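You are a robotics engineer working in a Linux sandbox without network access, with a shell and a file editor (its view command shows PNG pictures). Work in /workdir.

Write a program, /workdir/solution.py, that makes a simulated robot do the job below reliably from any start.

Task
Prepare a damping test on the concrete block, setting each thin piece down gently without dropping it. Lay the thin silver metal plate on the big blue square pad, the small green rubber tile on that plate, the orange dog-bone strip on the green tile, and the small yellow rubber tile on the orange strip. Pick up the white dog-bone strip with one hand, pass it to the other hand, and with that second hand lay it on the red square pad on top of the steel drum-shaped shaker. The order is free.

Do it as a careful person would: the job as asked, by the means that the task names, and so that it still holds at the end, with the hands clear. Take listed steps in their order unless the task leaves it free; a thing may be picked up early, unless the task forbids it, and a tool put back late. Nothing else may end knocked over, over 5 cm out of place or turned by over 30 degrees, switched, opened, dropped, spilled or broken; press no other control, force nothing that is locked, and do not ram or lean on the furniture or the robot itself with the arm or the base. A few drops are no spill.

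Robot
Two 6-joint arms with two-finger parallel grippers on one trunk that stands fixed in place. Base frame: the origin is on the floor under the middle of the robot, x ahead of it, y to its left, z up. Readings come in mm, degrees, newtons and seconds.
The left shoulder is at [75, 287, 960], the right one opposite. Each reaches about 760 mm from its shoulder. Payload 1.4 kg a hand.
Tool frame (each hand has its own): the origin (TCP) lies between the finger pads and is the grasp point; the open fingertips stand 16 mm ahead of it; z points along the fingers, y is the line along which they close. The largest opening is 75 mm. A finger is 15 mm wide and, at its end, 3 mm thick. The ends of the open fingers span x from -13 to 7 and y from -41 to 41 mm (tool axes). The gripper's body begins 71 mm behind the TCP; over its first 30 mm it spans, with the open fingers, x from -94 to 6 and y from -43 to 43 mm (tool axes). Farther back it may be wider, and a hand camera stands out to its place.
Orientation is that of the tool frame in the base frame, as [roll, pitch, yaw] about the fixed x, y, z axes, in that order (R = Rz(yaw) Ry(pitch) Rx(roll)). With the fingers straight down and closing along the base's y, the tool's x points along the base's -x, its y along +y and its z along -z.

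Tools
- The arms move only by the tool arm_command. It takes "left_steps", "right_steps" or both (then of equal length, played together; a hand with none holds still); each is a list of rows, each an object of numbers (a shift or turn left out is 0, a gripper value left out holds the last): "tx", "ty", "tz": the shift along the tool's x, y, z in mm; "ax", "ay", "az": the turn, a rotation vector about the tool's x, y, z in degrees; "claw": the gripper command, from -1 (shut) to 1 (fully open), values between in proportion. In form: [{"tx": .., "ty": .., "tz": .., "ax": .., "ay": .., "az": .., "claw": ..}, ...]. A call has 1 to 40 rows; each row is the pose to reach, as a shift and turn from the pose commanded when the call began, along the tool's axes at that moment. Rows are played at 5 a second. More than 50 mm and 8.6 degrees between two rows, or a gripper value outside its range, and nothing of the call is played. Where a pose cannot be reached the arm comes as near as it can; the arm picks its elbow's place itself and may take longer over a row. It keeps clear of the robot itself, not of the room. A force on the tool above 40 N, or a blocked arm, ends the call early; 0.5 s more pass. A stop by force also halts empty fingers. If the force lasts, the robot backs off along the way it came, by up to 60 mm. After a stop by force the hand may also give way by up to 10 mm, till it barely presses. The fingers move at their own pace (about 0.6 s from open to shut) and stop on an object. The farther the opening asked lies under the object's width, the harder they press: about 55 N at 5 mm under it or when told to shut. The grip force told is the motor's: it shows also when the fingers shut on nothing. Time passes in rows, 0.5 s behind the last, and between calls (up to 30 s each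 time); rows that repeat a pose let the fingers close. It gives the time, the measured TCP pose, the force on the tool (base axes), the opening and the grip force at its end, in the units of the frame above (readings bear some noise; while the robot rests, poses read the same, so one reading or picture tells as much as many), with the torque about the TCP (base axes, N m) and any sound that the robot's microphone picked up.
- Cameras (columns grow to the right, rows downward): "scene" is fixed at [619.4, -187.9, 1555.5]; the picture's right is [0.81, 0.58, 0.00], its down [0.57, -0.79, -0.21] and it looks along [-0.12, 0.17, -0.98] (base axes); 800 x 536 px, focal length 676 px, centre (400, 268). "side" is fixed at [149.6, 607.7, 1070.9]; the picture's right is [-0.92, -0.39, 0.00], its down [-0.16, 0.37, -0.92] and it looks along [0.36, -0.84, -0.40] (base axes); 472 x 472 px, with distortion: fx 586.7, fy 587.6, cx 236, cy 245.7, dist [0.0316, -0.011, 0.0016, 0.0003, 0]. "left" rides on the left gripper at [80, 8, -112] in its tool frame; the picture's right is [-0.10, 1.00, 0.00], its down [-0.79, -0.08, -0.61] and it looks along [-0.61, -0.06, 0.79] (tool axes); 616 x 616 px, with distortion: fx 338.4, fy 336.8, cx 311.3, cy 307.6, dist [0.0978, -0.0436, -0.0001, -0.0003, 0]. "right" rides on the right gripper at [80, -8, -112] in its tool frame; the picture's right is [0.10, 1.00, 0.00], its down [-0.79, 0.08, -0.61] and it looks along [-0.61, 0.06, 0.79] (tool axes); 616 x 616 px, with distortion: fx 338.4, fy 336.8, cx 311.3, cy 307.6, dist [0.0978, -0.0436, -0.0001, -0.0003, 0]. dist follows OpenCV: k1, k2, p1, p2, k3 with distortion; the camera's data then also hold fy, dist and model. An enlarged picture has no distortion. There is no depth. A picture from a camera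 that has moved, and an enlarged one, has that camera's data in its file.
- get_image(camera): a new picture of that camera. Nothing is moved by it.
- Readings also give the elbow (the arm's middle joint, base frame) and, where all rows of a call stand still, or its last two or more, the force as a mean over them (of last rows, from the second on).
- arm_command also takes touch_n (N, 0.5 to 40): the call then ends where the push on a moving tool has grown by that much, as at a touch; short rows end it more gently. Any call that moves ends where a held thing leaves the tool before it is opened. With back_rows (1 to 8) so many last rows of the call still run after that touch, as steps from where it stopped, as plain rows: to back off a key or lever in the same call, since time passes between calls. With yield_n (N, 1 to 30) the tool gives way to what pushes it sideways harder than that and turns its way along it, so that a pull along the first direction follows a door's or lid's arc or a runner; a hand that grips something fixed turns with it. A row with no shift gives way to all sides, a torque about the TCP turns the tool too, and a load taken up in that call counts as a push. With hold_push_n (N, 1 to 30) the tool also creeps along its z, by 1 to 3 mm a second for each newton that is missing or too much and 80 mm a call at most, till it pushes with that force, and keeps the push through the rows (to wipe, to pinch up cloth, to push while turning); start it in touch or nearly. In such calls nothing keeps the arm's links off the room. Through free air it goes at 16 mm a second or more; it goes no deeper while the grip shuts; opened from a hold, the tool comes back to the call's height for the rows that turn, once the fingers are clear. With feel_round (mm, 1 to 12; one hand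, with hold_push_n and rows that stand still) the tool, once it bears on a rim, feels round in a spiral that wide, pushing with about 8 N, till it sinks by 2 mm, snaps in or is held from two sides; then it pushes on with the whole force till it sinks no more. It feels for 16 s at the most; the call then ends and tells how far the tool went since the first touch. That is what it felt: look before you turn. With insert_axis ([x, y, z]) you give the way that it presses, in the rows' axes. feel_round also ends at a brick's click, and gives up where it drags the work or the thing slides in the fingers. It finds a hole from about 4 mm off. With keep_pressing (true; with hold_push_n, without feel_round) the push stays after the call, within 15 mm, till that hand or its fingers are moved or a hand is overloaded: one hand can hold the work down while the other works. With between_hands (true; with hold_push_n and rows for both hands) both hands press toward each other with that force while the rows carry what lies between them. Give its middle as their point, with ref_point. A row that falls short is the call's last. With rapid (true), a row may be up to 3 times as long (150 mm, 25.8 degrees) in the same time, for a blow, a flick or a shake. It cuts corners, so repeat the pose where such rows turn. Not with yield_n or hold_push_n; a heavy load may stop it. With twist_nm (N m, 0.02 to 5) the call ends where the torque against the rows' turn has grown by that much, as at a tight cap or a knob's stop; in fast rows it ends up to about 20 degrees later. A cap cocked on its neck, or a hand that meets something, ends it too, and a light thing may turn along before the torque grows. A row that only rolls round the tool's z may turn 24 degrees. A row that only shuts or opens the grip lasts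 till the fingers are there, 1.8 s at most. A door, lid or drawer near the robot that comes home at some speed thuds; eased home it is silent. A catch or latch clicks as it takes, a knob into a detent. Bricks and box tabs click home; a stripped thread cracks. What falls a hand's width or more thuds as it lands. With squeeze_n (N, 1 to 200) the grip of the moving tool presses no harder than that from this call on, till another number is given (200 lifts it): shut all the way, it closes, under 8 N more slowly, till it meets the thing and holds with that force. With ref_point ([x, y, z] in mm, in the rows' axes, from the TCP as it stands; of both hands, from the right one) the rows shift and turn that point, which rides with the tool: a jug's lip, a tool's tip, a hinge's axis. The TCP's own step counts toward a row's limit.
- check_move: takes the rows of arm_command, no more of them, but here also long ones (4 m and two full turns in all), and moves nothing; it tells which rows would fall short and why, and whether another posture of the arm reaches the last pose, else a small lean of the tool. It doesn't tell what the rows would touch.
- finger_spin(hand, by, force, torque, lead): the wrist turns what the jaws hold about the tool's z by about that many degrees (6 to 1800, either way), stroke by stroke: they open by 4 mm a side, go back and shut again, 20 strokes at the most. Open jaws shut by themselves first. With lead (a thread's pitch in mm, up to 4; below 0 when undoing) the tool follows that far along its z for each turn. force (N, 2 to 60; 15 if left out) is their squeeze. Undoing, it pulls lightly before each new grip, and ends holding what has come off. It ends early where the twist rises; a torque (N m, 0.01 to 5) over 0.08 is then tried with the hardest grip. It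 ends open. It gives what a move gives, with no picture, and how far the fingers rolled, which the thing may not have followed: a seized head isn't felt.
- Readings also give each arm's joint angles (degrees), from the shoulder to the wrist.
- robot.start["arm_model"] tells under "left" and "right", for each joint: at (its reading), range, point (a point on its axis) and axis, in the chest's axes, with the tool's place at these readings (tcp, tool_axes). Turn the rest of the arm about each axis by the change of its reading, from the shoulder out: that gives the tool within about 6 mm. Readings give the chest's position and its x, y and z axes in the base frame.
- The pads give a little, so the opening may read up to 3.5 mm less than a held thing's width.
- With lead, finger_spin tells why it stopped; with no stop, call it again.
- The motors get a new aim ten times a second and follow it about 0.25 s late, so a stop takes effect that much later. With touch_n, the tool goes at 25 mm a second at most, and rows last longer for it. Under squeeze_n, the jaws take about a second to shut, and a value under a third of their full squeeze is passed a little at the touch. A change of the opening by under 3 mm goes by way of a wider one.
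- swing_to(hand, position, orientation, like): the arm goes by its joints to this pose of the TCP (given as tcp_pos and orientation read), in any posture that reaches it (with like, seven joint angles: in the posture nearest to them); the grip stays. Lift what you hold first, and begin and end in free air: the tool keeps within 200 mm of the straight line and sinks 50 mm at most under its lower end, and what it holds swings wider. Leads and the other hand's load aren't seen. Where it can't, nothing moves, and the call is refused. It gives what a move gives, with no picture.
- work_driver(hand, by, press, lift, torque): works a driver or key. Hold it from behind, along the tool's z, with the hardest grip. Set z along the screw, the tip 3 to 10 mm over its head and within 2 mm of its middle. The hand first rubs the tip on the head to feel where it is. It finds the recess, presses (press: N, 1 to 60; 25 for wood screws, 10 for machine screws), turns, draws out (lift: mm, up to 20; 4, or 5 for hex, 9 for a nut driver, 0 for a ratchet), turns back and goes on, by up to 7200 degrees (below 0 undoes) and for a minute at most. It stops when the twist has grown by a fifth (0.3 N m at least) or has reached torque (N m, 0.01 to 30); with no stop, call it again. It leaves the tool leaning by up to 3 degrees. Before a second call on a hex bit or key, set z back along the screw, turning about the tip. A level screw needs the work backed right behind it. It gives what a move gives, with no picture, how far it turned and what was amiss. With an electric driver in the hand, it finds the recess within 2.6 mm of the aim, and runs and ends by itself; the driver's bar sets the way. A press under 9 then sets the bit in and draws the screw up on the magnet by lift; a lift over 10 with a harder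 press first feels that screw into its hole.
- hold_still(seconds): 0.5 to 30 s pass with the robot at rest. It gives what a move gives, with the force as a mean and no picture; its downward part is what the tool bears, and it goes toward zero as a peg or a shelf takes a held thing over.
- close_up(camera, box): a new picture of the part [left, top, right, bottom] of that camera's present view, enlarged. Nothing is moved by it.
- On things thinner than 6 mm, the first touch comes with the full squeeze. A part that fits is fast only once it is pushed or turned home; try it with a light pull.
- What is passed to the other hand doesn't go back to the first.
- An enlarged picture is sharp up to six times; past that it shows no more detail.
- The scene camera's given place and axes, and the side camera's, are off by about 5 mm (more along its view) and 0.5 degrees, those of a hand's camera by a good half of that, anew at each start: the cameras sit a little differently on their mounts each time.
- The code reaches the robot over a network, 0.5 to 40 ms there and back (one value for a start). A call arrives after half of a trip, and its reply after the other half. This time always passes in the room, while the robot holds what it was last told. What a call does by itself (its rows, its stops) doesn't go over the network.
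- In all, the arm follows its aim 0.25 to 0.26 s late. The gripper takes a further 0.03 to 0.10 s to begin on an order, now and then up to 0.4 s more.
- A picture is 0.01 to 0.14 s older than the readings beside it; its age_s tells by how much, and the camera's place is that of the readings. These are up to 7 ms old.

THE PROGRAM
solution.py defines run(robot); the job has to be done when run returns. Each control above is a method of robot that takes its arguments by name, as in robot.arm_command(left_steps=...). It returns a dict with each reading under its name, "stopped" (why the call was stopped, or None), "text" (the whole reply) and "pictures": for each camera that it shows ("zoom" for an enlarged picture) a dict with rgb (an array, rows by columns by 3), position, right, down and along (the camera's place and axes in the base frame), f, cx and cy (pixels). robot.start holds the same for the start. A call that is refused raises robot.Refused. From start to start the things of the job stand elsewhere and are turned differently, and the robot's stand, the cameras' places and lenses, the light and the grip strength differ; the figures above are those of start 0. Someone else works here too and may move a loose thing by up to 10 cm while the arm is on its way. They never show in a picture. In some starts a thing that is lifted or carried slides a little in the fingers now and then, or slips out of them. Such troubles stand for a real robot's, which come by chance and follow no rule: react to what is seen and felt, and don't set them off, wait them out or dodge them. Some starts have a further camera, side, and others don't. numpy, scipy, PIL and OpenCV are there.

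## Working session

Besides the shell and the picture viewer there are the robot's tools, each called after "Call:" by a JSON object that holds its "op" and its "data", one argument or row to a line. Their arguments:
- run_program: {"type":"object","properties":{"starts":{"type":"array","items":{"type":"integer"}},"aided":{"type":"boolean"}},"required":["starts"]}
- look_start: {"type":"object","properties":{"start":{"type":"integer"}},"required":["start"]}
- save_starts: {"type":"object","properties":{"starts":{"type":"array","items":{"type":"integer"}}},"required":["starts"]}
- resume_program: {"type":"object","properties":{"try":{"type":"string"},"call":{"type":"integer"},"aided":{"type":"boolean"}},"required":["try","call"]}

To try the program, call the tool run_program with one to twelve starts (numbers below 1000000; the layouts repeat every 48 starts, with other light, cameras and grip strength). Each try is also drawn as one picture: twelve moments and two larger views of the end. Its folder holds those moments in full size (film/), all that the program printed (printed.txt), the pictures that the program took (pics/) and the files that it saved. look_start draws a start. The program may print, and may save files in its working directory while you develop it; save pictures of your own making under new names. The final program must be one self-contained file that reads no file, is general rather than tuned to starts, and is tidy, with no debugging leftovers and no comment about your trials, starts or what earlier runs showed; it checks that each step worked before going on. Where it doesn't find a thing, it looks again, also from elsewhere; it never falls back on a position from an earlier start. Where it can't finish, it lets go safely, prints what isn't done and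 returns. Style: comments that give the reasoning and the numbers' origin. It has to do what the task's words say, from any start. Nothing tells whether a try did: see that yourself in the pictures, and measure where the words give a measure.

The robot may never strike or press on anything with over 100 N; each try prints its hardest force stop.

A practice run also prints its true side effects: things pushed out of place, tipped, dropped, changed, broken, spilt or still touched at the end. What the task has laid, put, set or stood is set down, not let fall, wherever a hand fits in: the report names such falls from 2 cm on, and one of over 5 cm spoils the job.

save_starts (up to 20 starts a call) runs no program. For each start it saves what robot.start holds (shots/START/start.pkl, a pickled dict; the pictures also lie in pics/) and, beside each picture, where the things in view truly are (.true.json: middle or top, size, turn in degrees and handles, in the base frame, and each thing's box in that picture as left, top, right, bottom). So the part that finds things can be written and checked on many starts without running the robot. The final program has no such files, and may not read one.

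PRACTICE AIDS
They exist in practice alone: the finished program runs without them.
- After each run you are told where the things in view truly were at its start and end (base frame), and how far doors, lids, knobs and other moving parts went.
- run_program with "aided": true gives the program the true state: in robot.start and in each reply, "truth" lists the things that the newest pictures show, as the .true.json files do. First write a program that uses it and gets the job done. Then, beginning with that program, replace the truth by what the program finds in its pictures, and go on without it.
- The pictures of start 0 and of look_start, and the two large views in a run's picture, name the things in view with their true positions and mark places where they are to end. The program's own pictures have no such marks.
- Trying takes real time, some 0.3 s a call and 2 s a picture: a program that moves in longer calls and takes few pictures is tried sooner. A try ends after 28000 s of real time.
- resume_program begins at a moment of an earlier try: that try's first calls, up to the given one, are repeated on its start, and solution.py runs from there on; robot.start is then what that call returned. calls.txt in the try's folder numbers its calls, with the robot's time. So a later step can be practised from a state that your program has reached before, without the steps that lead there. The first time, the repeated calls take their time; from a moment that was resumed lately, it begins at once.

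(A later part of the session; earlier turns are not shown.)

```bash
cd /workdir; ls; wc -l src/*.py; cat src/p1_model.py
```

```text
dev
exp
pics
runs
shots
solution.py
src
start0
  211 src/p1_model.py
  393 src/p2_plan.py
  464 src/p3_vision.py
  183 src/p5_arm.py
  170 src/p6_watch.py
  217 src/p7_job.py
 1638 total
import copy
import itertools

import cv2
import numpy as np
from scipy import fft
from scipy.linalg import block_diag
from scipy.spatial import ConvexHull
from scipy.spatial.transform import Rotation

# ----------------------------------------------------------------------------
# Poses (4 x 4 matrices, mm; angles in degrees unless named otherwise)
# ----------------------------------------------------------------------------
inv = np.linalg.inv
norm = np.linalg.norm


def pose(p=(0, 0, 0), R=None):
    p = np.asarray(p, float)
    lead = p.shape[:-1] if R is None else np.broadcast_shapes(p.shape[:-1], np.shape(R)[:-2])
    M = np.zeros(lead + (4, 4))
    M[..., :3, :3] = np.eye(3) if R is None else R
    M[..., :3, 3] = p
    M[..., 3, 3] = 1
    return M


def turn(axis, angle):
    """Rotation about the x (0), y (1) or z (2) axis; the angle may be an array."""
    a = np.radians(angle)
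    i, j = (axis + 1) % 3, (axis + 2) % 3
    M = np.zeros(np.shape(a) + (4, 4))
    M[..., axis, axis] = M[..., 3, 3] = 1
    M[..., i, i] = M[..., j, j] = np.cos(a)
    M[..., j, i] = np.sin(a)
    M[..., i, j] = -np.sin(a)
    return M


def flat(x, y, z, yaw):
    return pose((x, y, z)) @ turn(2, yaw)


def yaw_of(M):
    return np.degrees(np.arctan2(M[..., 1, 0], M[..., 0, 0]))


def wrap(a, period=360):
    return (a + period / 2) % period - period / 2


def apply(M, points):
    return np.asarray(points, float) @ np.swapaxes(M[..., :3, :3], -1, -2) + \
        (M[..., None, :3, 3] if M.ndim > 2 else M[:3, 3])


def twist(v):
    """Pose from a shift (mm) and a rotation vector (degrees)."""
    v = np.asarray(v, float)
    return pose(v[..., :3], Rotation.from_rotvec(v[..., 3:], degrees=True).as_matrix())


def untwist(M):
    return np.concatenate([M[..., :3, 3], Rotation.from_matrix(M[..., :3, :3]).as_rotvec(degrees=True)], -1)


def raised(M, dz):
    return pose((0, 0, dz)) @ M


# ----------------------------------------------------------------------------
# The arms. Lengths are those of robot.start["arm_model"], turned to the zero
# posture. Joints here: azimuth, shoulder, elbow, wrist pitch, wrist yaw, roll.
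# ----------------------------------------------------------------------------
YAW_AXIS = {"left": (60, 300, 960), "right": (60, -300, 960)}
UPPER, FORE, WRIST, HAND = 264.0, (245.0, 60.0), 74.0, (166.3, 44.0)
Q_MIN = np.array([-140, -88, 2, -88, -88, -118.0])
Q_MAX = np.array([140, 118, 175, 88, 88, 118.0])
STRAIGHT = np.degrees(np.arctan2(FORE[1], FORE[0]))  # the elbow's angle at full reach
FLANGE_TO_TCP = pose((HAND[0], 0, -HAND[1])) @ turn(1, 90)


class Chain:
    """An arm's geometry. Its error is an offset of each joint from its reading, and a shift of the whole."""

    def __init__(self, side, error=None):
        self.side, self.error = side, np.zeros(9) if error is None else error

    def frames(self, q):
        """Shoulder, elbow, wrist pitch, wrist yaw and tool frames for joints q (..., 6)."""
        q = q + self.error[:6]
        shoulder = pose(YAW_AXIS[self.side] + self.error[6:]) @ turn(2, q[..., 0]) @ pose((20, 0, 0)) @ turn(1, q[..., 1])
        elbow = shoulder @ pose((0, 0, UPPER)) @ turn(1, q[..., 2] - 90)
        pitch = elbow @ pose((FORE[0], 0, FORE[1])) @ turn(1, q[..., 3])
        yaw = pitch @ pose((WRIST, 0, 0)) @ turn(2, q[..., 4])
        return shoulder, elbow, pitch, yaw, yaw @ turn(0, q[..., 5]) @ FLANGE_TO_TCP

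    def forward(self, q):
        return self.frames(q)[-1]

    def inverse(self, tool):
        """Elbow-up joints for tool poses (..., 4, 4). Out of reach gives a straight elbow."""
        F = tool @ inv(FLANGE_TO_TCP)
        p = F[..., :3, 3] - YAW_AXIS[self.side] - self.error[6:]
        azimuth = np.degrees(np.arctan2(p[..., 1], p[..., 0]))
        R = turn(2, -azimuth) @ F
        pitch = np.arctan2(-R[..., 2, 0], R[..., 0, 0])
        pitch = np.where(pitch < -np.pi / 2, pitch + 2 * np.pi, pitch)
        yaw = np.degrees(np.arcsin(np.clip(R[..., 1, 0], -1, 1)))
        roll = turn(2, -yaw) @ turn(1, -np.degrees(pitch)) @ R
        roll = np.degrees(np.arctan2(roll[..., 2, 1], roll[..., 1, 1]))
        r = np.hypot(p[..., 0], p[..., 1]) - 20 - WRIST * np.cos(pitch)
        z = p[..., 2] + WRIST * np.sin(pitch)
        fore = np.hypot(*FORE)
        bend = np.arccos(np.clip((r * r + z * z - UPPER ** 2 - fore ** 2) / (2 * UPPER * fore), -1, 1))
        shoulder = np.degrees(np.arctan2(r, z) - np.arctan2(fore * np.sin(bend), UPPER + fore * np.cos(bend)))
        elbow = np.degrees(bend) + STRAIGHT
        q = np.stack([azimuth, shoulder, elbow, np.degrees(pitch) - shoulder - elbow + 90, yaw, roll], -1)
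        return q - self.error[:6]

    def room(self, q):
        """Degrees left to the nearest joint limit. Near full reach the arm is restless and hard to
        steer, so each millimetre short of that counts like a degree."""
        bend = np.maximum(q[..., 2] + min(self.error[2], 0) - STRAIGHT, 0)
        short = (UPPER + np.hypot(*FORE)) * (1 - np.cos(np.radians(bend / 2)))
        return np.minimum(np.minimum(q - Q_MIN, Q_MAX - q).min(-1), short - 0.5)

    def spheres(self, q, opening, load=None):
        """Centres (..., n, 3) and radii: the fingers first, and the load (spheres in tool axes) last."""
        F = self.frames(q)
        parts = [(F[4], finger_spheres(opening)), (F[4], PALM), (F[2], LINKS[2]), (F[1], LINKS[1]), (F[0], LINKS[0])]
        if load is not None:
            parts.append((F[4], load))
        return np.concatenate([apply(M, s[:, :3]) for M, s in parts], -2), np.concatenate([s[:, 3] for _, s in parts])


def beads(a, b, radius, n):
    return np.c_[np.linspace(a, b, n), np.full(n, radius)]


# The robot as spheres (x, y, z, radius), measured in side views of the arm.
# A finger is a wedge: its outline in the tool's x and z, 3 mm thick at the tip
# and 24 mm at the root.
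FINGER_OUTLINE = np.array([(7, 16), (-4, 16), (-15, 4), (-30, -13), (-52, -31), (-94, -52), (-94, -71), (7, -71)], float)
TIP = np.array([7.0, 0.0, 16.0])  # the fingers' lowest corner whenever the hand leans forward
FINGER_POINTS = np.array([(6, 15), (-3, 15), (5, 7), (-10, 7), (4, -2), (-18, -2), (3, -13), (-12, -13), (-27, -14),
                          (1, -27), (-20, -25), (-38, -26), (-1, -42), (-27, -42), (-50, -37), (-63, -44), (-75, -50),
                          (-86, -58), (-3, -60), (-30, -60), (-60, -60)], float)
PALM = np.vstack([beads((x, -36, -82), (x, 36, -82), 11, 6) for x in (-84, -64, -44, -24, -4)] +
                 [beads((-44, 0, -110), (-44, 0, -170), 30, 4), beads((-15, 0, -121), (65, 0, -121), 9, 7),
                  [(86, 0, -120, 21), (-80, 0, -110, 18)]])
LINKS = (beads((0, 0, 0), (0, 0, UPPER), 42, 6),
         np.vstack([beads((30, 0, 45), (FORE[0], 0, FORE[1]), 38, 7)]),
         np.vstack([[(0, 0, 0, 44), (30, 0, 35, 36)], beads((WRIST, 0, 40), (WRIST, 0, 60), 35, 2)]))


def finger_spheres(opening):
    half = (3 + (16 - FINGER_POINTS[:, 1]) * 21 / 73) / 2
    return np.vstack([np.c_[FINGER_POINTS[:, 0], s * (opening / 2 + half), FINGER_POINTS[:, 1], half] for s in (-1, 1)])


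N_FINGER = 2 * len(FINGER_POINTS)
N_HAND = N_FINGER + len(PALM) + len(LINKS[2])


class Solid:
    """An upright box (three half sizes) or cylinder (radius, half height)."""

    def __init__(self, place, half):
        self.place, self.half = place, np.array(half, float)
        self.top = place[2, 3] + half[-1]

    def moved(self, M):
        return Solid(M @ self.place, self.half)

    def distance(self, points):
        p = np.abs((points - self.place[:3, 3]) @ self.place[:3, :3])
        if len(self.half) == 2:
            p = np.stack([np.hypot(p[..., 0], p[..., 1]), p[..., 2]], -1)
        d = p - self.half
        return np.sqrt((np.maximum(d, 0) ** 2).sum(-1)) + np.minimum(d.max(-1), 0)


def box(x, y, z, yaw=0.0):
    ranges = np.array([x, y, z], float)
    return Solid(turn(2, yaw) @ pose(ranges.mean(1)), (ranges[:, 1] - ranges[:, 0]) / 2)


def drum(radius, z):
    return Solid(pose((0, 0, np.mean(z))), (radius, (z[1] - z[0]) / 2))


TRUNK = [box((-65, 172), (-422, 422), (830, 893)), drum(75, (0, 830)), drum(60, (893, 1500))]

# ----------------------------------------------------------------------------
# The fixed rig in the bench frame: origin on the floor under the shaker's
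# axis, x along its side plates away from the controls, y to the left. Sizes
# were measured in top views of the rig. Where the rig stands is found anew.
# ----------------------------------------------------------------------------
BLOCK_TOP, BOARD_TOP, TABLE_TOP = 550.0, 572.0, 886.0
BLOCK = box((-253, 283), (-546, 292), (0, BLOCK_TOP), -1.9)
BOARD = box((-135, 135), (-172.5, 172.5), (BLOCK_TOP, BOARD_TOP))
SHAKER = [box((-108, 108), (118, 131), (BOARD_TOP, 875)), box((-108, 108), (-131, -118), (BOARD_TOP, 875)),
          box((-108, 108), (-131, 131), (BOARD_TOP, 586)), drum(107, (600, 864)), drum(36, (864, TABLE_TOP)),
          box((-13, 13), (-143, 143), (741, 767))]
BLOWER = box((170, 285), (10, 170), (BLOCK_TOP, 650), -1.9)
NEIGHBOURS = [BLOWER,
              box((-235, -5), (-535, -275), (BLOCK_TOP, 730), -1.9),   # sweep controller
              box((125, 185), (-440, -255), (BLOCK_TOP, 730), -1.9),   # sensor posts
              box((15, 290), (185, 1200), (945, 1010), -1.9),          # wing of the model aircraft
              box((-290, 300), (730, 1400), (0, 660), -1.9)]           # the second block and what stands on it
```

```bash
cd /workdir; cat src/p2_plan.py
```

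```text
# ----------------------------------------------------------------------------
# The pieces. A piece's frame sits in the middle of its underside, x along it.
# ----------------------------------------------------------------------------
SIZE = {"plate": (60, 30, 2), "blue": (70, 70, 20), "red": (70, 70, 20), "green": (44, 44, 16),
        "yellow": (44, 44, 16), "orange": (120, 24, 6), "white": (120, 24, 6)}
STRIPS = ("orange", "white")
TAB_FROM, NECK_TO, NECK_WIDTH = 36.0, 26.4, 8.0  # the dog-bone's outline, from its middle
GOAL = {"plate": "blue", "green": "plate", "orange": "green", "yellow": "orange", "white": "red"}
HOVER = 55.0  # height from which a piece is looked at and approached


def piece_solids(name, M):
    half = np.array(SIZE[name]) / 2
    if name not in STRIPS:
        return [Solid(M @ pose((0, 0, half[2])), half)]
    return [Solid(M @ pose((0, 0, 3)), (60, NECK_WIDTH / 2, 3))] + \
        [Solid(M @ pose((s * 45, 0, 3)), (15, 12, 3)) for s in (-1, 1)]


def piece_spheres(name, M):
    """The piece as small spheres, for a load in the hand."""
    x, y, z = np.array(SIZE[name]) / 2
    r = min(z, 5)
    points = [(a, b, z) for a in np.linspace(r - x, x - r, 5) for b in (r - y, y - r)]
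    return np.c_[apply(M, points), np.full(len(points), r)]


class World:
    """What is known to stand where, in the base frame."""

    def __init__(self, bench, pieces):
        self.bench, self.pieces = bench, dict(pieces)
        self.block, self.board = BLOCK.moved(bench), BOARD.moved(bench)
        self.rig = [s.moved(bench) for s in SHAKER + NEIGHBOURS]

    def changed(self, **pieces):
        return World(self.bench, {n: M for n, M in {**self.pieces, **pieces}.items() if M is not None})

    def top(self, name):
        return self.pieces[name] @ pose((0, 0, SIZE[name][2]))

    def gaps(self, arm, q, opening, load=None, skip=(), other=None):
        """Least distances for joints q (n, 6): of the arm from the rig, the trunk and the other arm
        (spheres); of fingers and load from low things; of the rest of the hand from low things
        and the block; of fingers and load from the block."""
        C, r = arm.spheres(q, opening, load)
        C = C.astype(np.float32)
        fine = np.arange(len(r)) < N_FINGER
        if load is not None:
            fine[-len(load):] = True

        def nearest(solids):
            d = np.full(C.shape[:2], 99.0)
            for s in solids:
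                # Nothing of an arm lies more than 130 mm from one of these few spheres.
                rows = s.distance(C[:, N_FINGER + 14::9]).min(1) < 230
                if rows.any():
                    d[rows] = np.minimum(d[rows], s.distance(C[rows]) - r)
            return d

        rig = nearest(self.rig).min(1)
        rig = np.minimum(rig, nearest(TRUNK)[:, :N_HAND + len(LINKS[1])].min(1))
        if other is not None:
            rig = np.minimum(rig, sphere_gap((C, r), other))
        low = nearest([self.board] + [s for n, M in self.pieces.items() if n not in skip for s in piece_solids(n, M)])
        block = nearest([self.block])
        return rig, low[:, fine].min(1), np.minimum(low, block)[:, ~fine].min(1), block[:, fine].min(1)


def sphere_gap(a, b):
    (A, ra), (B, rb) = a, b
    A, B = A.astype(np.float32), B.astype(np.float32)
    d2 = (A * A).sum(-1)[..., :, None] + (B * B).sum(-1)[..., None, :] - 2 * A @ np.swapaxes(B, -1, -2)
    return (np.sqrt(np.maximum(d2, 0)) - (ra[:, None] + rb).astype(np.float32)).min((-1, -2))


# ----------------------------------------------------------------------------
# Grasps. A margin of 1 is ample: 15 mm from the rig, 5 mm between a finger and
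# a low thing, 10 mm under the camera and 12 degrees to every joint limit. The
# camera puts the fingertips within about 2 mm and the hand within 1 degree.
# ----------------------------------------------------------------------------
def margin(world, arm, tool, opening, load=None, skip=(), rises=(0, 20, HOVER)):
    """Margin of tool poses (n, 4, 4) and of the way straight up from them."""
    worst = np.ones(len(tool))
    for dz in rises:
        q = arm.inverse(raised(tool, dz))
        worst = np.minimum(worst, arm.room(q) / 12)
        live = worst > 0
        if live.any():
            rig, fine, body, _ = world.gaps(arm, q[live], opening, load, skip)
            worst[live] = np.minimum.reduce([worst[live], rig / 15, fine / 5, body / 10])
    return worst


def grip_pose(heading, along, height, tilt, lean=0.0, skew=0.0):
    """Tool pose in a piece's frame. The fingers close across the heading, their tips `along` it from
    the middle and `height` over the underside; the hand tilts forward, leans sideways, and is skewed."""
    along, height, tilt = np.broadcast_arrays(along, height, tilt)
    height = height + 5 * np.abs(np.sin(np.radians(tilt)))  # the tip is 10 mm long
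    return turn(2, heading) @ pose(np.stack([along, 0 * along, height], -1)) @ turn(2, skew) @ turn(0, lean) \
        @ turn(1, 180 - tilt) @ pose((-2, 0, -16))


class Grasp:
    """One way to hold a piece. A leaning or skewed hand turns the piece square as it shuts."""

    def __init__(self, name, heading, along, tilt, lean=0.0, skew=0.0):
        self.name, self.heading, self.along, self.tilt, self.lean, self.skew = name, heading, along, tilt, lean, skew
        self.width = SIZE[name][1 if heading % 180 == 0 else 0]
        if name in STRIPS and abs(along) < NECK_TO:
            self.width = NECK_WIDTH
        self.opening = min(self.width + 13, 75)
        # Thin pieces are taken with the tips on the block, tiles with the tips well above their underside.
        self.height = 4.0 if SIZE[name][2] > 10 else 0.0
        self.cost = abs(lean) / 70 + abs(skew) / 100 + 0.25 * (self.width > 50)
        if name == "plate":
            self.cost += abs(tilt) / 150  # upright tips bear on the 2 mm edge with their whole length
        else:
            # A hand that leans well back leaves room for the other hand on the white strip.
            self.cost += abs(tilt - (30 if name == "white" else 15)) / 400
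        if name in STRIPS:
            self.cost += 0.04 * (abs(along) > 50)
        else:
            self.cost += abs(along) / 100

    def key(self):
        return self.along, self.tilt, self.heading % 180 if self.name == "plate" else 0

    def lift(self):
        """How far the middle between the tips rises when the lower tip of a leaning hand is on the block."""
        return (self.opening / 2 + 3) * abs(np.sin(np.radians(self.lean)))

    def tool(self):
        return grip_pose(self.heading, self.along, self.height + self.lift(), self.tilt, self.lean, self.skew)

    def hold(self):
        """The piece in tool axes once it is held."""
        return inv(grip_pose(self.heading, self.along, self.height, self.tilt))


def grasp_choices(name):
    tilts = np.arange(-20, 61, 5.0)
    if name not in STRIPS:
        return [Grasp(name, h, a, t, 0, k) for h in (0, 90, 180, 270) for a in (0, -7, 7) for t in tilts
                for k in (0, -10, 10)]
    # A lean of 16 degrees on the neck, or 8 on a tab, leaves the upper finger 3 of the 6 mm to bear on.
    return [Grasp(name, h, a, t, lean, k) for h in (0, 180) for a in (-53, -47, -16, -8, 0, 8, 16, 47, 53)
            for t in tilts for lean in ((0, -8, 8, -16, 16) if abs(a) < NECK_TO else (0, -8, 8))
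            for k in (0, -10, 10, -20, 20)]


def ranked_picks(world, name, arm, shunned=()):
    """The best pick for each way of holding the piece, as (score, grasp), best first."""
    grasps = [g for g in grasp_choices(name) if (arm.side, g.heading) + g.key() not in shunned]
    H, A, Z, T, L, K, cost, opening = np.array([(g.heading, g.along, g.height + g.lift(), g.tilt, g.lean, g.skew,
                                                 g.cost, g.opening) for g in grasps]).T
    tools = world.pieces[name] @ grip_pose(H, A, Z, T, L, K)
    score = np.minimum(arm.room(arm.inverse(tools)) / 12, 1) - cost
    best = {}
    order = [i for i in np.argsort(-score) if score[i] > -0.3]
    for start in range(0, len(order), 300):
        chunk = np.array([i for i in order[start:start + 300] if score[i] > best.get(grasps[i].key(), (-9,))[0]], int)
        if best and score[order[start]] < max(s for s, _ in best.values()) - 0.35:
            break
        for w in np.unique(opening[chunk]):
            ids = chunk[opening[chunk] == w]
            for i, m in zip(ids, margin(world, arm, tools[ids], w, skip=(name,))):
                if m > 0.15 and m - cost[i] > best.get(grasps[i].key(), (-9,))[0]:
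                    best[grasps[i].key()] = (m - cost[i], grasps[i])
    return sorted(best.values(), key=lambda e: -e[0])


def ranked_lays(world, name, arm, hold, width, spot):
    """Ways to lay a held piece on a spot, as (score, pose of the piece), best first."""
    yaws = np.arange(0, 360, 10.0)
    # A strip may lie a little short of the red pad's middle where the arm reaches no farther.
    shorts = (0, 8, 16, 22) if name == "white" and spot[2, 3] > TABLE_TOP else (0,)
    lays = []
    for short in shorts:
        places = pose(spot[:3, 3]) @ turn(2, yaws) @ pose((short * np.sign(inv(hold)[0, 3]), 0, 0))
        tools = places @ inv(hold)
        under = [n for n, M in world.pieces.items()
                 if norm(M[:2, 3] - spot[:2, 3]) < 25 and M[2, 3] < spot[2, 3] and n in GOAL.values()]
        m = margin(world, arm, tools, width + 10, piece_spheres(name, hold), skip=[name] + under)
        m -= short / 80 + np.abs(arm.inverse(tools)[:, 5]) / 1500
        lays += [(s, M) for s, M in zip(m, places) if s > 0]
        if lays and max(s for s, _ in lays) > 0.8:
            break
    return sorted(lays, key=lambda e: -e[0])


def plan_move(world, arms, name, shunned=()):
    """Best (score, arm, grasp) to take a piece to its goal with one hand, or None."""
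    best = None
    picks = [(s, arm, g) for arm in arms for s, g in ranked_picks(world, name, arm, shunned)]
    for score, arm, g in sorted(picks, key=lambda e: -e[0]):
        if best and score <= best[0]:
            break
        lays = ranked_lays(world, name, arm, g.hold(), g.width, world.top(GOAL[name]))
        if lays:
            score -= 1 - lays[0][0]
            if not best or score > best[0]:
                best = (score, arm, g)
    return best


# ----------------------------------------------------------------------------
# The handover
# ----------------------------------------------------------------------------
BACK_OFF = 45.0  # a hand comes to the strip, and leaves it, along its fingers from this far


def second_grasps(world, arm):
    """Ways of holding the white strip by a tab with which this hand can lay it on the red pad."""
    found = []
    for along in (-48, -54):
        for tilt in np.arange(20, 96, 5.0):
            g = Grasp("white", 0, along, tilt)
            lays = ranked_lays(world, "white", arm, g.hold(), g.width, world.top("red"))
            if lays:
                # Beyond a tilt of 40 degrees the hand's camera sees the strip nearly edge-on.
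                found.append((lays[0][0] - g.cost - np.clip(tilt - 35, 0, 15) / 75, along, tilt))
    return found


def plan_handover(world, giver, taker, hold, width, seconds):
    """Best (score, pose of the strip, the taker's grasp) for a strip that the giver holds, or None."""
    rest = np.array([0, 30, 90, 0, 0, 0.0])
    hand = N_FINGER + len(PALM)

    def hand_spheres(tool, opening):
        C, r = giver.spheres(rest, opening)
        return apply(tool @ inv(giver.forward(rest)), C[:hand]), r[:hand]

    pairs = []
    for score, along, tilt in seconds:
        for heading in (0, 180):
            g = Grasp("white", heading, along, tilt)
            gap = min(sphere_gap(hand_spheres(inv(hold), width + 16), hand_spheres(g.tool() @ pose((0, 0, -d)), 44))
                      for d in (0, BACK_OFF / 2))
            pairs.append((score - max(0, 1 - gap / 18), g))
    # The strip is passed over the block and low, so that it comes to no harm should it slip.
    X, Y, Z, W = [a.ravel() for a in np.meshgrid(np.arange(250, 600, 30.0), np.arange(-270, 271, 30.0),
                                                 (625.0, 665.0, 720.0, 800.0), np.arange(0, 360, 15.0))]
    places = pose(np.c_[X, Y, Z]) @ turn(2, W)
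    inside = -Solid(world.block.place, world.block.half + (0, 0, 2000)).distance(places[:, :3, 3])
    cost = (Z - 625) / 700 + 0.3 * np.clip(1 - inside / 50, 0, 1.5) + np.clip(-inside, 0, 400) / 2000
    room = np.minimum(giver.room(giver.inverse(places @ inv(hold))) / 15, 1)
    best = None
    for pair_score, g in sorted(pairs, key=lambda e: -e[0])[:6]:
        if best and pair_score <= best[0] or pair_score < -0.3:
            break
        bound = np.minimum(room, taker.room(taker.inverse(places @ g.tool())) / 15)
        order = [i for i in np.argsort(cost - bound)[:900] if bound[i] > 0.3]
        for start in range(0, len(order), 100):
            ids = np.array(order[start:start + 100])
            if best and pair_score + bound[ids[0]] - 1 - cost[ids[0]] <= best[0]:
                break
            m, bodies = bound[ids], []
            for arm, tool, w in ((giver, inv(hold), width + 16), (taker, g.tool(), 44)):
                for d in (BACK_OFF, 0):
                    q = arm.inverse(places[ids] @ tool @ pose((0, 0, -d)))
                    m = np.minimum.reduce([m, arm.room(q) / 15] + [x / 22 for x in world.gaps(arm, q, w, skip=("white",))])
                bodies.append(arm.spheres(q, w))
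            for a, b in (bodies, bodies[::-1]):
                m = np.minimum(m, sphere_gap((a[0][:, hand:], a[1][hand:]), b) / 25)
            i = np.argmax(m - cost[ids])
            if m[i] > 0.3 and (not best or pair_score + m[i] - 1 - cost[ids[i]] > best[0]):
                best = (pair_score + m[i] - 1 - cost[ids[i]], places[ids[i]], g)
    return best


def plan_white(world, arms, shunned=()):
    """Best (score, giver, grasp) for the white strip, or None."""
    best = None
    for giver, taker in (arms, arms[::-1]):
        picks = [(s - 0.3 * (g.along > -TAB_FROM), g) for s, g in ranked_picks(world, "white", giver, shunned)]
        seconds = second_grasps(world, taker) if picks else []
        for score, g in sorted(picks, key=lambda e: -e[0])[:8] if seconds else []:
            if best and score + max(seconds)[0] - 1 <= best[0] + 0.05:
                break
            handover = plan_handover(world, giver, taker, g.hold(), g.width, seconds)
            if handover and (not best or score + handover[0] - 1 > best[0]):
                best = (score + handover[0] - 1, giver, g)
    return best


# ----------------------------------------------------------------------------
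# Paths: straight legs in (x, y, z, heading, lean, tilt), so a load stays level
# ----------------------------------------------------------------------------
def to_coordinates(arm, tool):
    heading, lean, pitch = Rotation.from_matrix(tool[:3, :3]).as_euler("ZXY", degrees=True)
    azimuth = arm.inverse(tool)[0]
    return np.r_[tool[:3, 3], azimuth + wrap(heading - azimuth), lean, wrap(180 - pitch)]


def from_coordinates(c):
    return pose(c[..., :3]) @ turn(2, c[..., 3]) @ turn(0, c[..., 4]) @ turn(1, 180 - c[..., 5])


def path_length(c):
    step = np.diff(c, axis=-2)
    return np.maximum(norm(step[..., :3], axis=-1), 4 * norm(step[..., 3:], axis=-1))


def plan_path(world, arm, start, goal, opening, load=None, skip=(), other=None):
    """Corners of a path between two tool poses and its least gap. It keeps 30 mm from everything
    where it can, and otherwise hardly less than its two ends do."""
    a, b = to_coordinates(arm, start), to_coordinates(arm, goal)
    n = int(np.clip(path_length(np.array([a, b]))[0] / 35, 4, 10))
    t = np.linspace(0, 1, n + 1)[:, None]

    def gaps_along(corners):
        c = np.concatenate([corners[:, i, None] * (1 - t) + corners[:, i + 1, None] * t for i in range(3)], 1)
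        q = arm.inverse(from_coordinates(c.reshape(-1, 6)))
        gap = np.stack(world.gaps(arm, q, opening, load, skip, other) + (arm.room(q) * 4,))
        return gap.reshape(5, len(corners), -1), c

    best = np.linspace(a, b, 4)
    ends = gaps_along(best[None])[0][:, :, [0, -1], None]
    rng = np.random.default_rng(0)
    for spread in (0, 1, 1, 1, .6, .6, .3, .3, .15, 1.5, 1, .5, .3, .15):
        corners = np.repeat(best[None], 1 if spread == 0 else 30, 0)
        shared = rng.normal(size=(len(corners) - 1, 1, 6))
        corners[1:, 1:3] += spread * (shared + 0.7 * rng.normal(size=(len(corners) - 1, 2, 6))) * (50, 50, 45, 12, 2, 7)
        gap, c = gaps_along(corners)
        way = np.c_[np.zeros(len(c)), np.cumsum(path_length(c), 1)]
        wanted = np.minimum(30, np.minimum(ends[:, :, 0] + 0.15 * way, ends[:, :, 1] + 0.15 * (way[:, -1:] - way)) - 2)
        short = np.maximum(wanted - gap, 0).max(0)
        i = np.argmin(way[:, -1] + 25 * short.max(1) + 60 * short.mean(1))
        best, least = corners[i], gap[:4, i].min()
        if short[i].max() < (4 if spread != .15 else 12):
            break
    return best, least


# ----------------------------------------------------------------------------
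# Places to look from, and to wait at
# ----------------------------------------------------------------------------
EYE = np.array([80.0, 0.0, -112.0])  # the hand camera, in tool axes; it looks 37.6 degrees towards -x


def off_centre(tool, point):
    """Degrees between a point and the middle of the free part of the hand's picture, above the fingertips."""
    ray = apply(inv(tool), [point])[:, 0] - EYE
    return np.degrees(np.arccos(ray @ turn(1, -19)[:3, 2] / norm(ray, axis=-1)))


def clearance(world, arm, tools, opening, load=None, skip=()):
    """Least gap at each tool pose; 4 mm stand for a degree to a joint's limit."""
    q = arm.inverse(tools)
    gap = arm.room(q) * 4
    live = gap > 0
    if live.any():
        gap[live] = np.minimum.reduce((gap[live],) + world.gaps(arm, q[live], opening, load, skip))
    return gap


def standoff(world, arm, tool, point, opening, load=None, wanted=35.0):
    """A pose above `tool` that shows a point and is safe while the arm's error is not yet measured there."""
    back, aside, up, tilt = (a.ravel() for a in np.meshgrid((0, 30, 60, 100), (-60, -30, 0, 30, 60), (40, 55, 80, 120), (0, 15)))
    c = to_coordinates(arm, tool)
    shift = np.c_[-back, aside, up] @ turn(2, c[3])[:3, :3].T
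    tools = from_coordinates(c + np.c_[shift, 0 * up, 0 * up, -tilt])
    cost = np.maximum(wanted - clearance(world, arm, tools, opening, load), 0) \
        + norm(shift, axis=1) / 12 + tilt / 4 + np.maximum(off_centre(tools, point) - 10, 0)
    return tools[np.argmin(cost)]


def vantage(world, arms, point):
    """(arm, tool pose) from which a hand camera has a clear view of the block round a point, or None."""
    heading, down, far = (a.ravel() for a in np.meshgrid(np.arange(0, 360, 15.0), (45, 57, 70), (260, 330, 400)))
    sight = (turn(2, heading) @ turn(1, down))[:, :3, 0]
    tools = pose(point - far[:, None] * sight) @ turn(2, heading) @ turn(1, 109 + down) @ pose(-EYE)
    line = point + (0, 0, 10) - np.linspace(0.1, 1, 12)[:, None, None] * far[:, None] * sight
    free = np.min([s.distance(line).min(0) for s in world.rig + TRUNK], 0)
    options = []
    for arm in arms:
        gap = clearance(world, arm, tools, 75)
        score = np.where((gap > 25) & (free > 3), np.minimum(gap, 45) + np.minimum(free, 40) / 2 + down / 5 - far / 25, -99)
        options.append((score.max(), arm, tools[score.argmax()]))
    score, arm, tool = max(options, key=lambda e: e[0])
    return (arm, tool) if score > -99 else None


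def resting_pose(world, arm):
    """High, near its own shoulder and turned away from the other arm."""
    outward = np.arange(-20, 51, 10.0)
    q = np.array([(a * (1 if arm.side == "left" else -1), 5, 95, 70, 0, 0) for a in outward])
    tools = arm.forward(q)
    return tools[np.argmax(np.minimum(world.gaps(arm, q, 75)[0], 70) - np.abs(outward - 20) / 2)]
```

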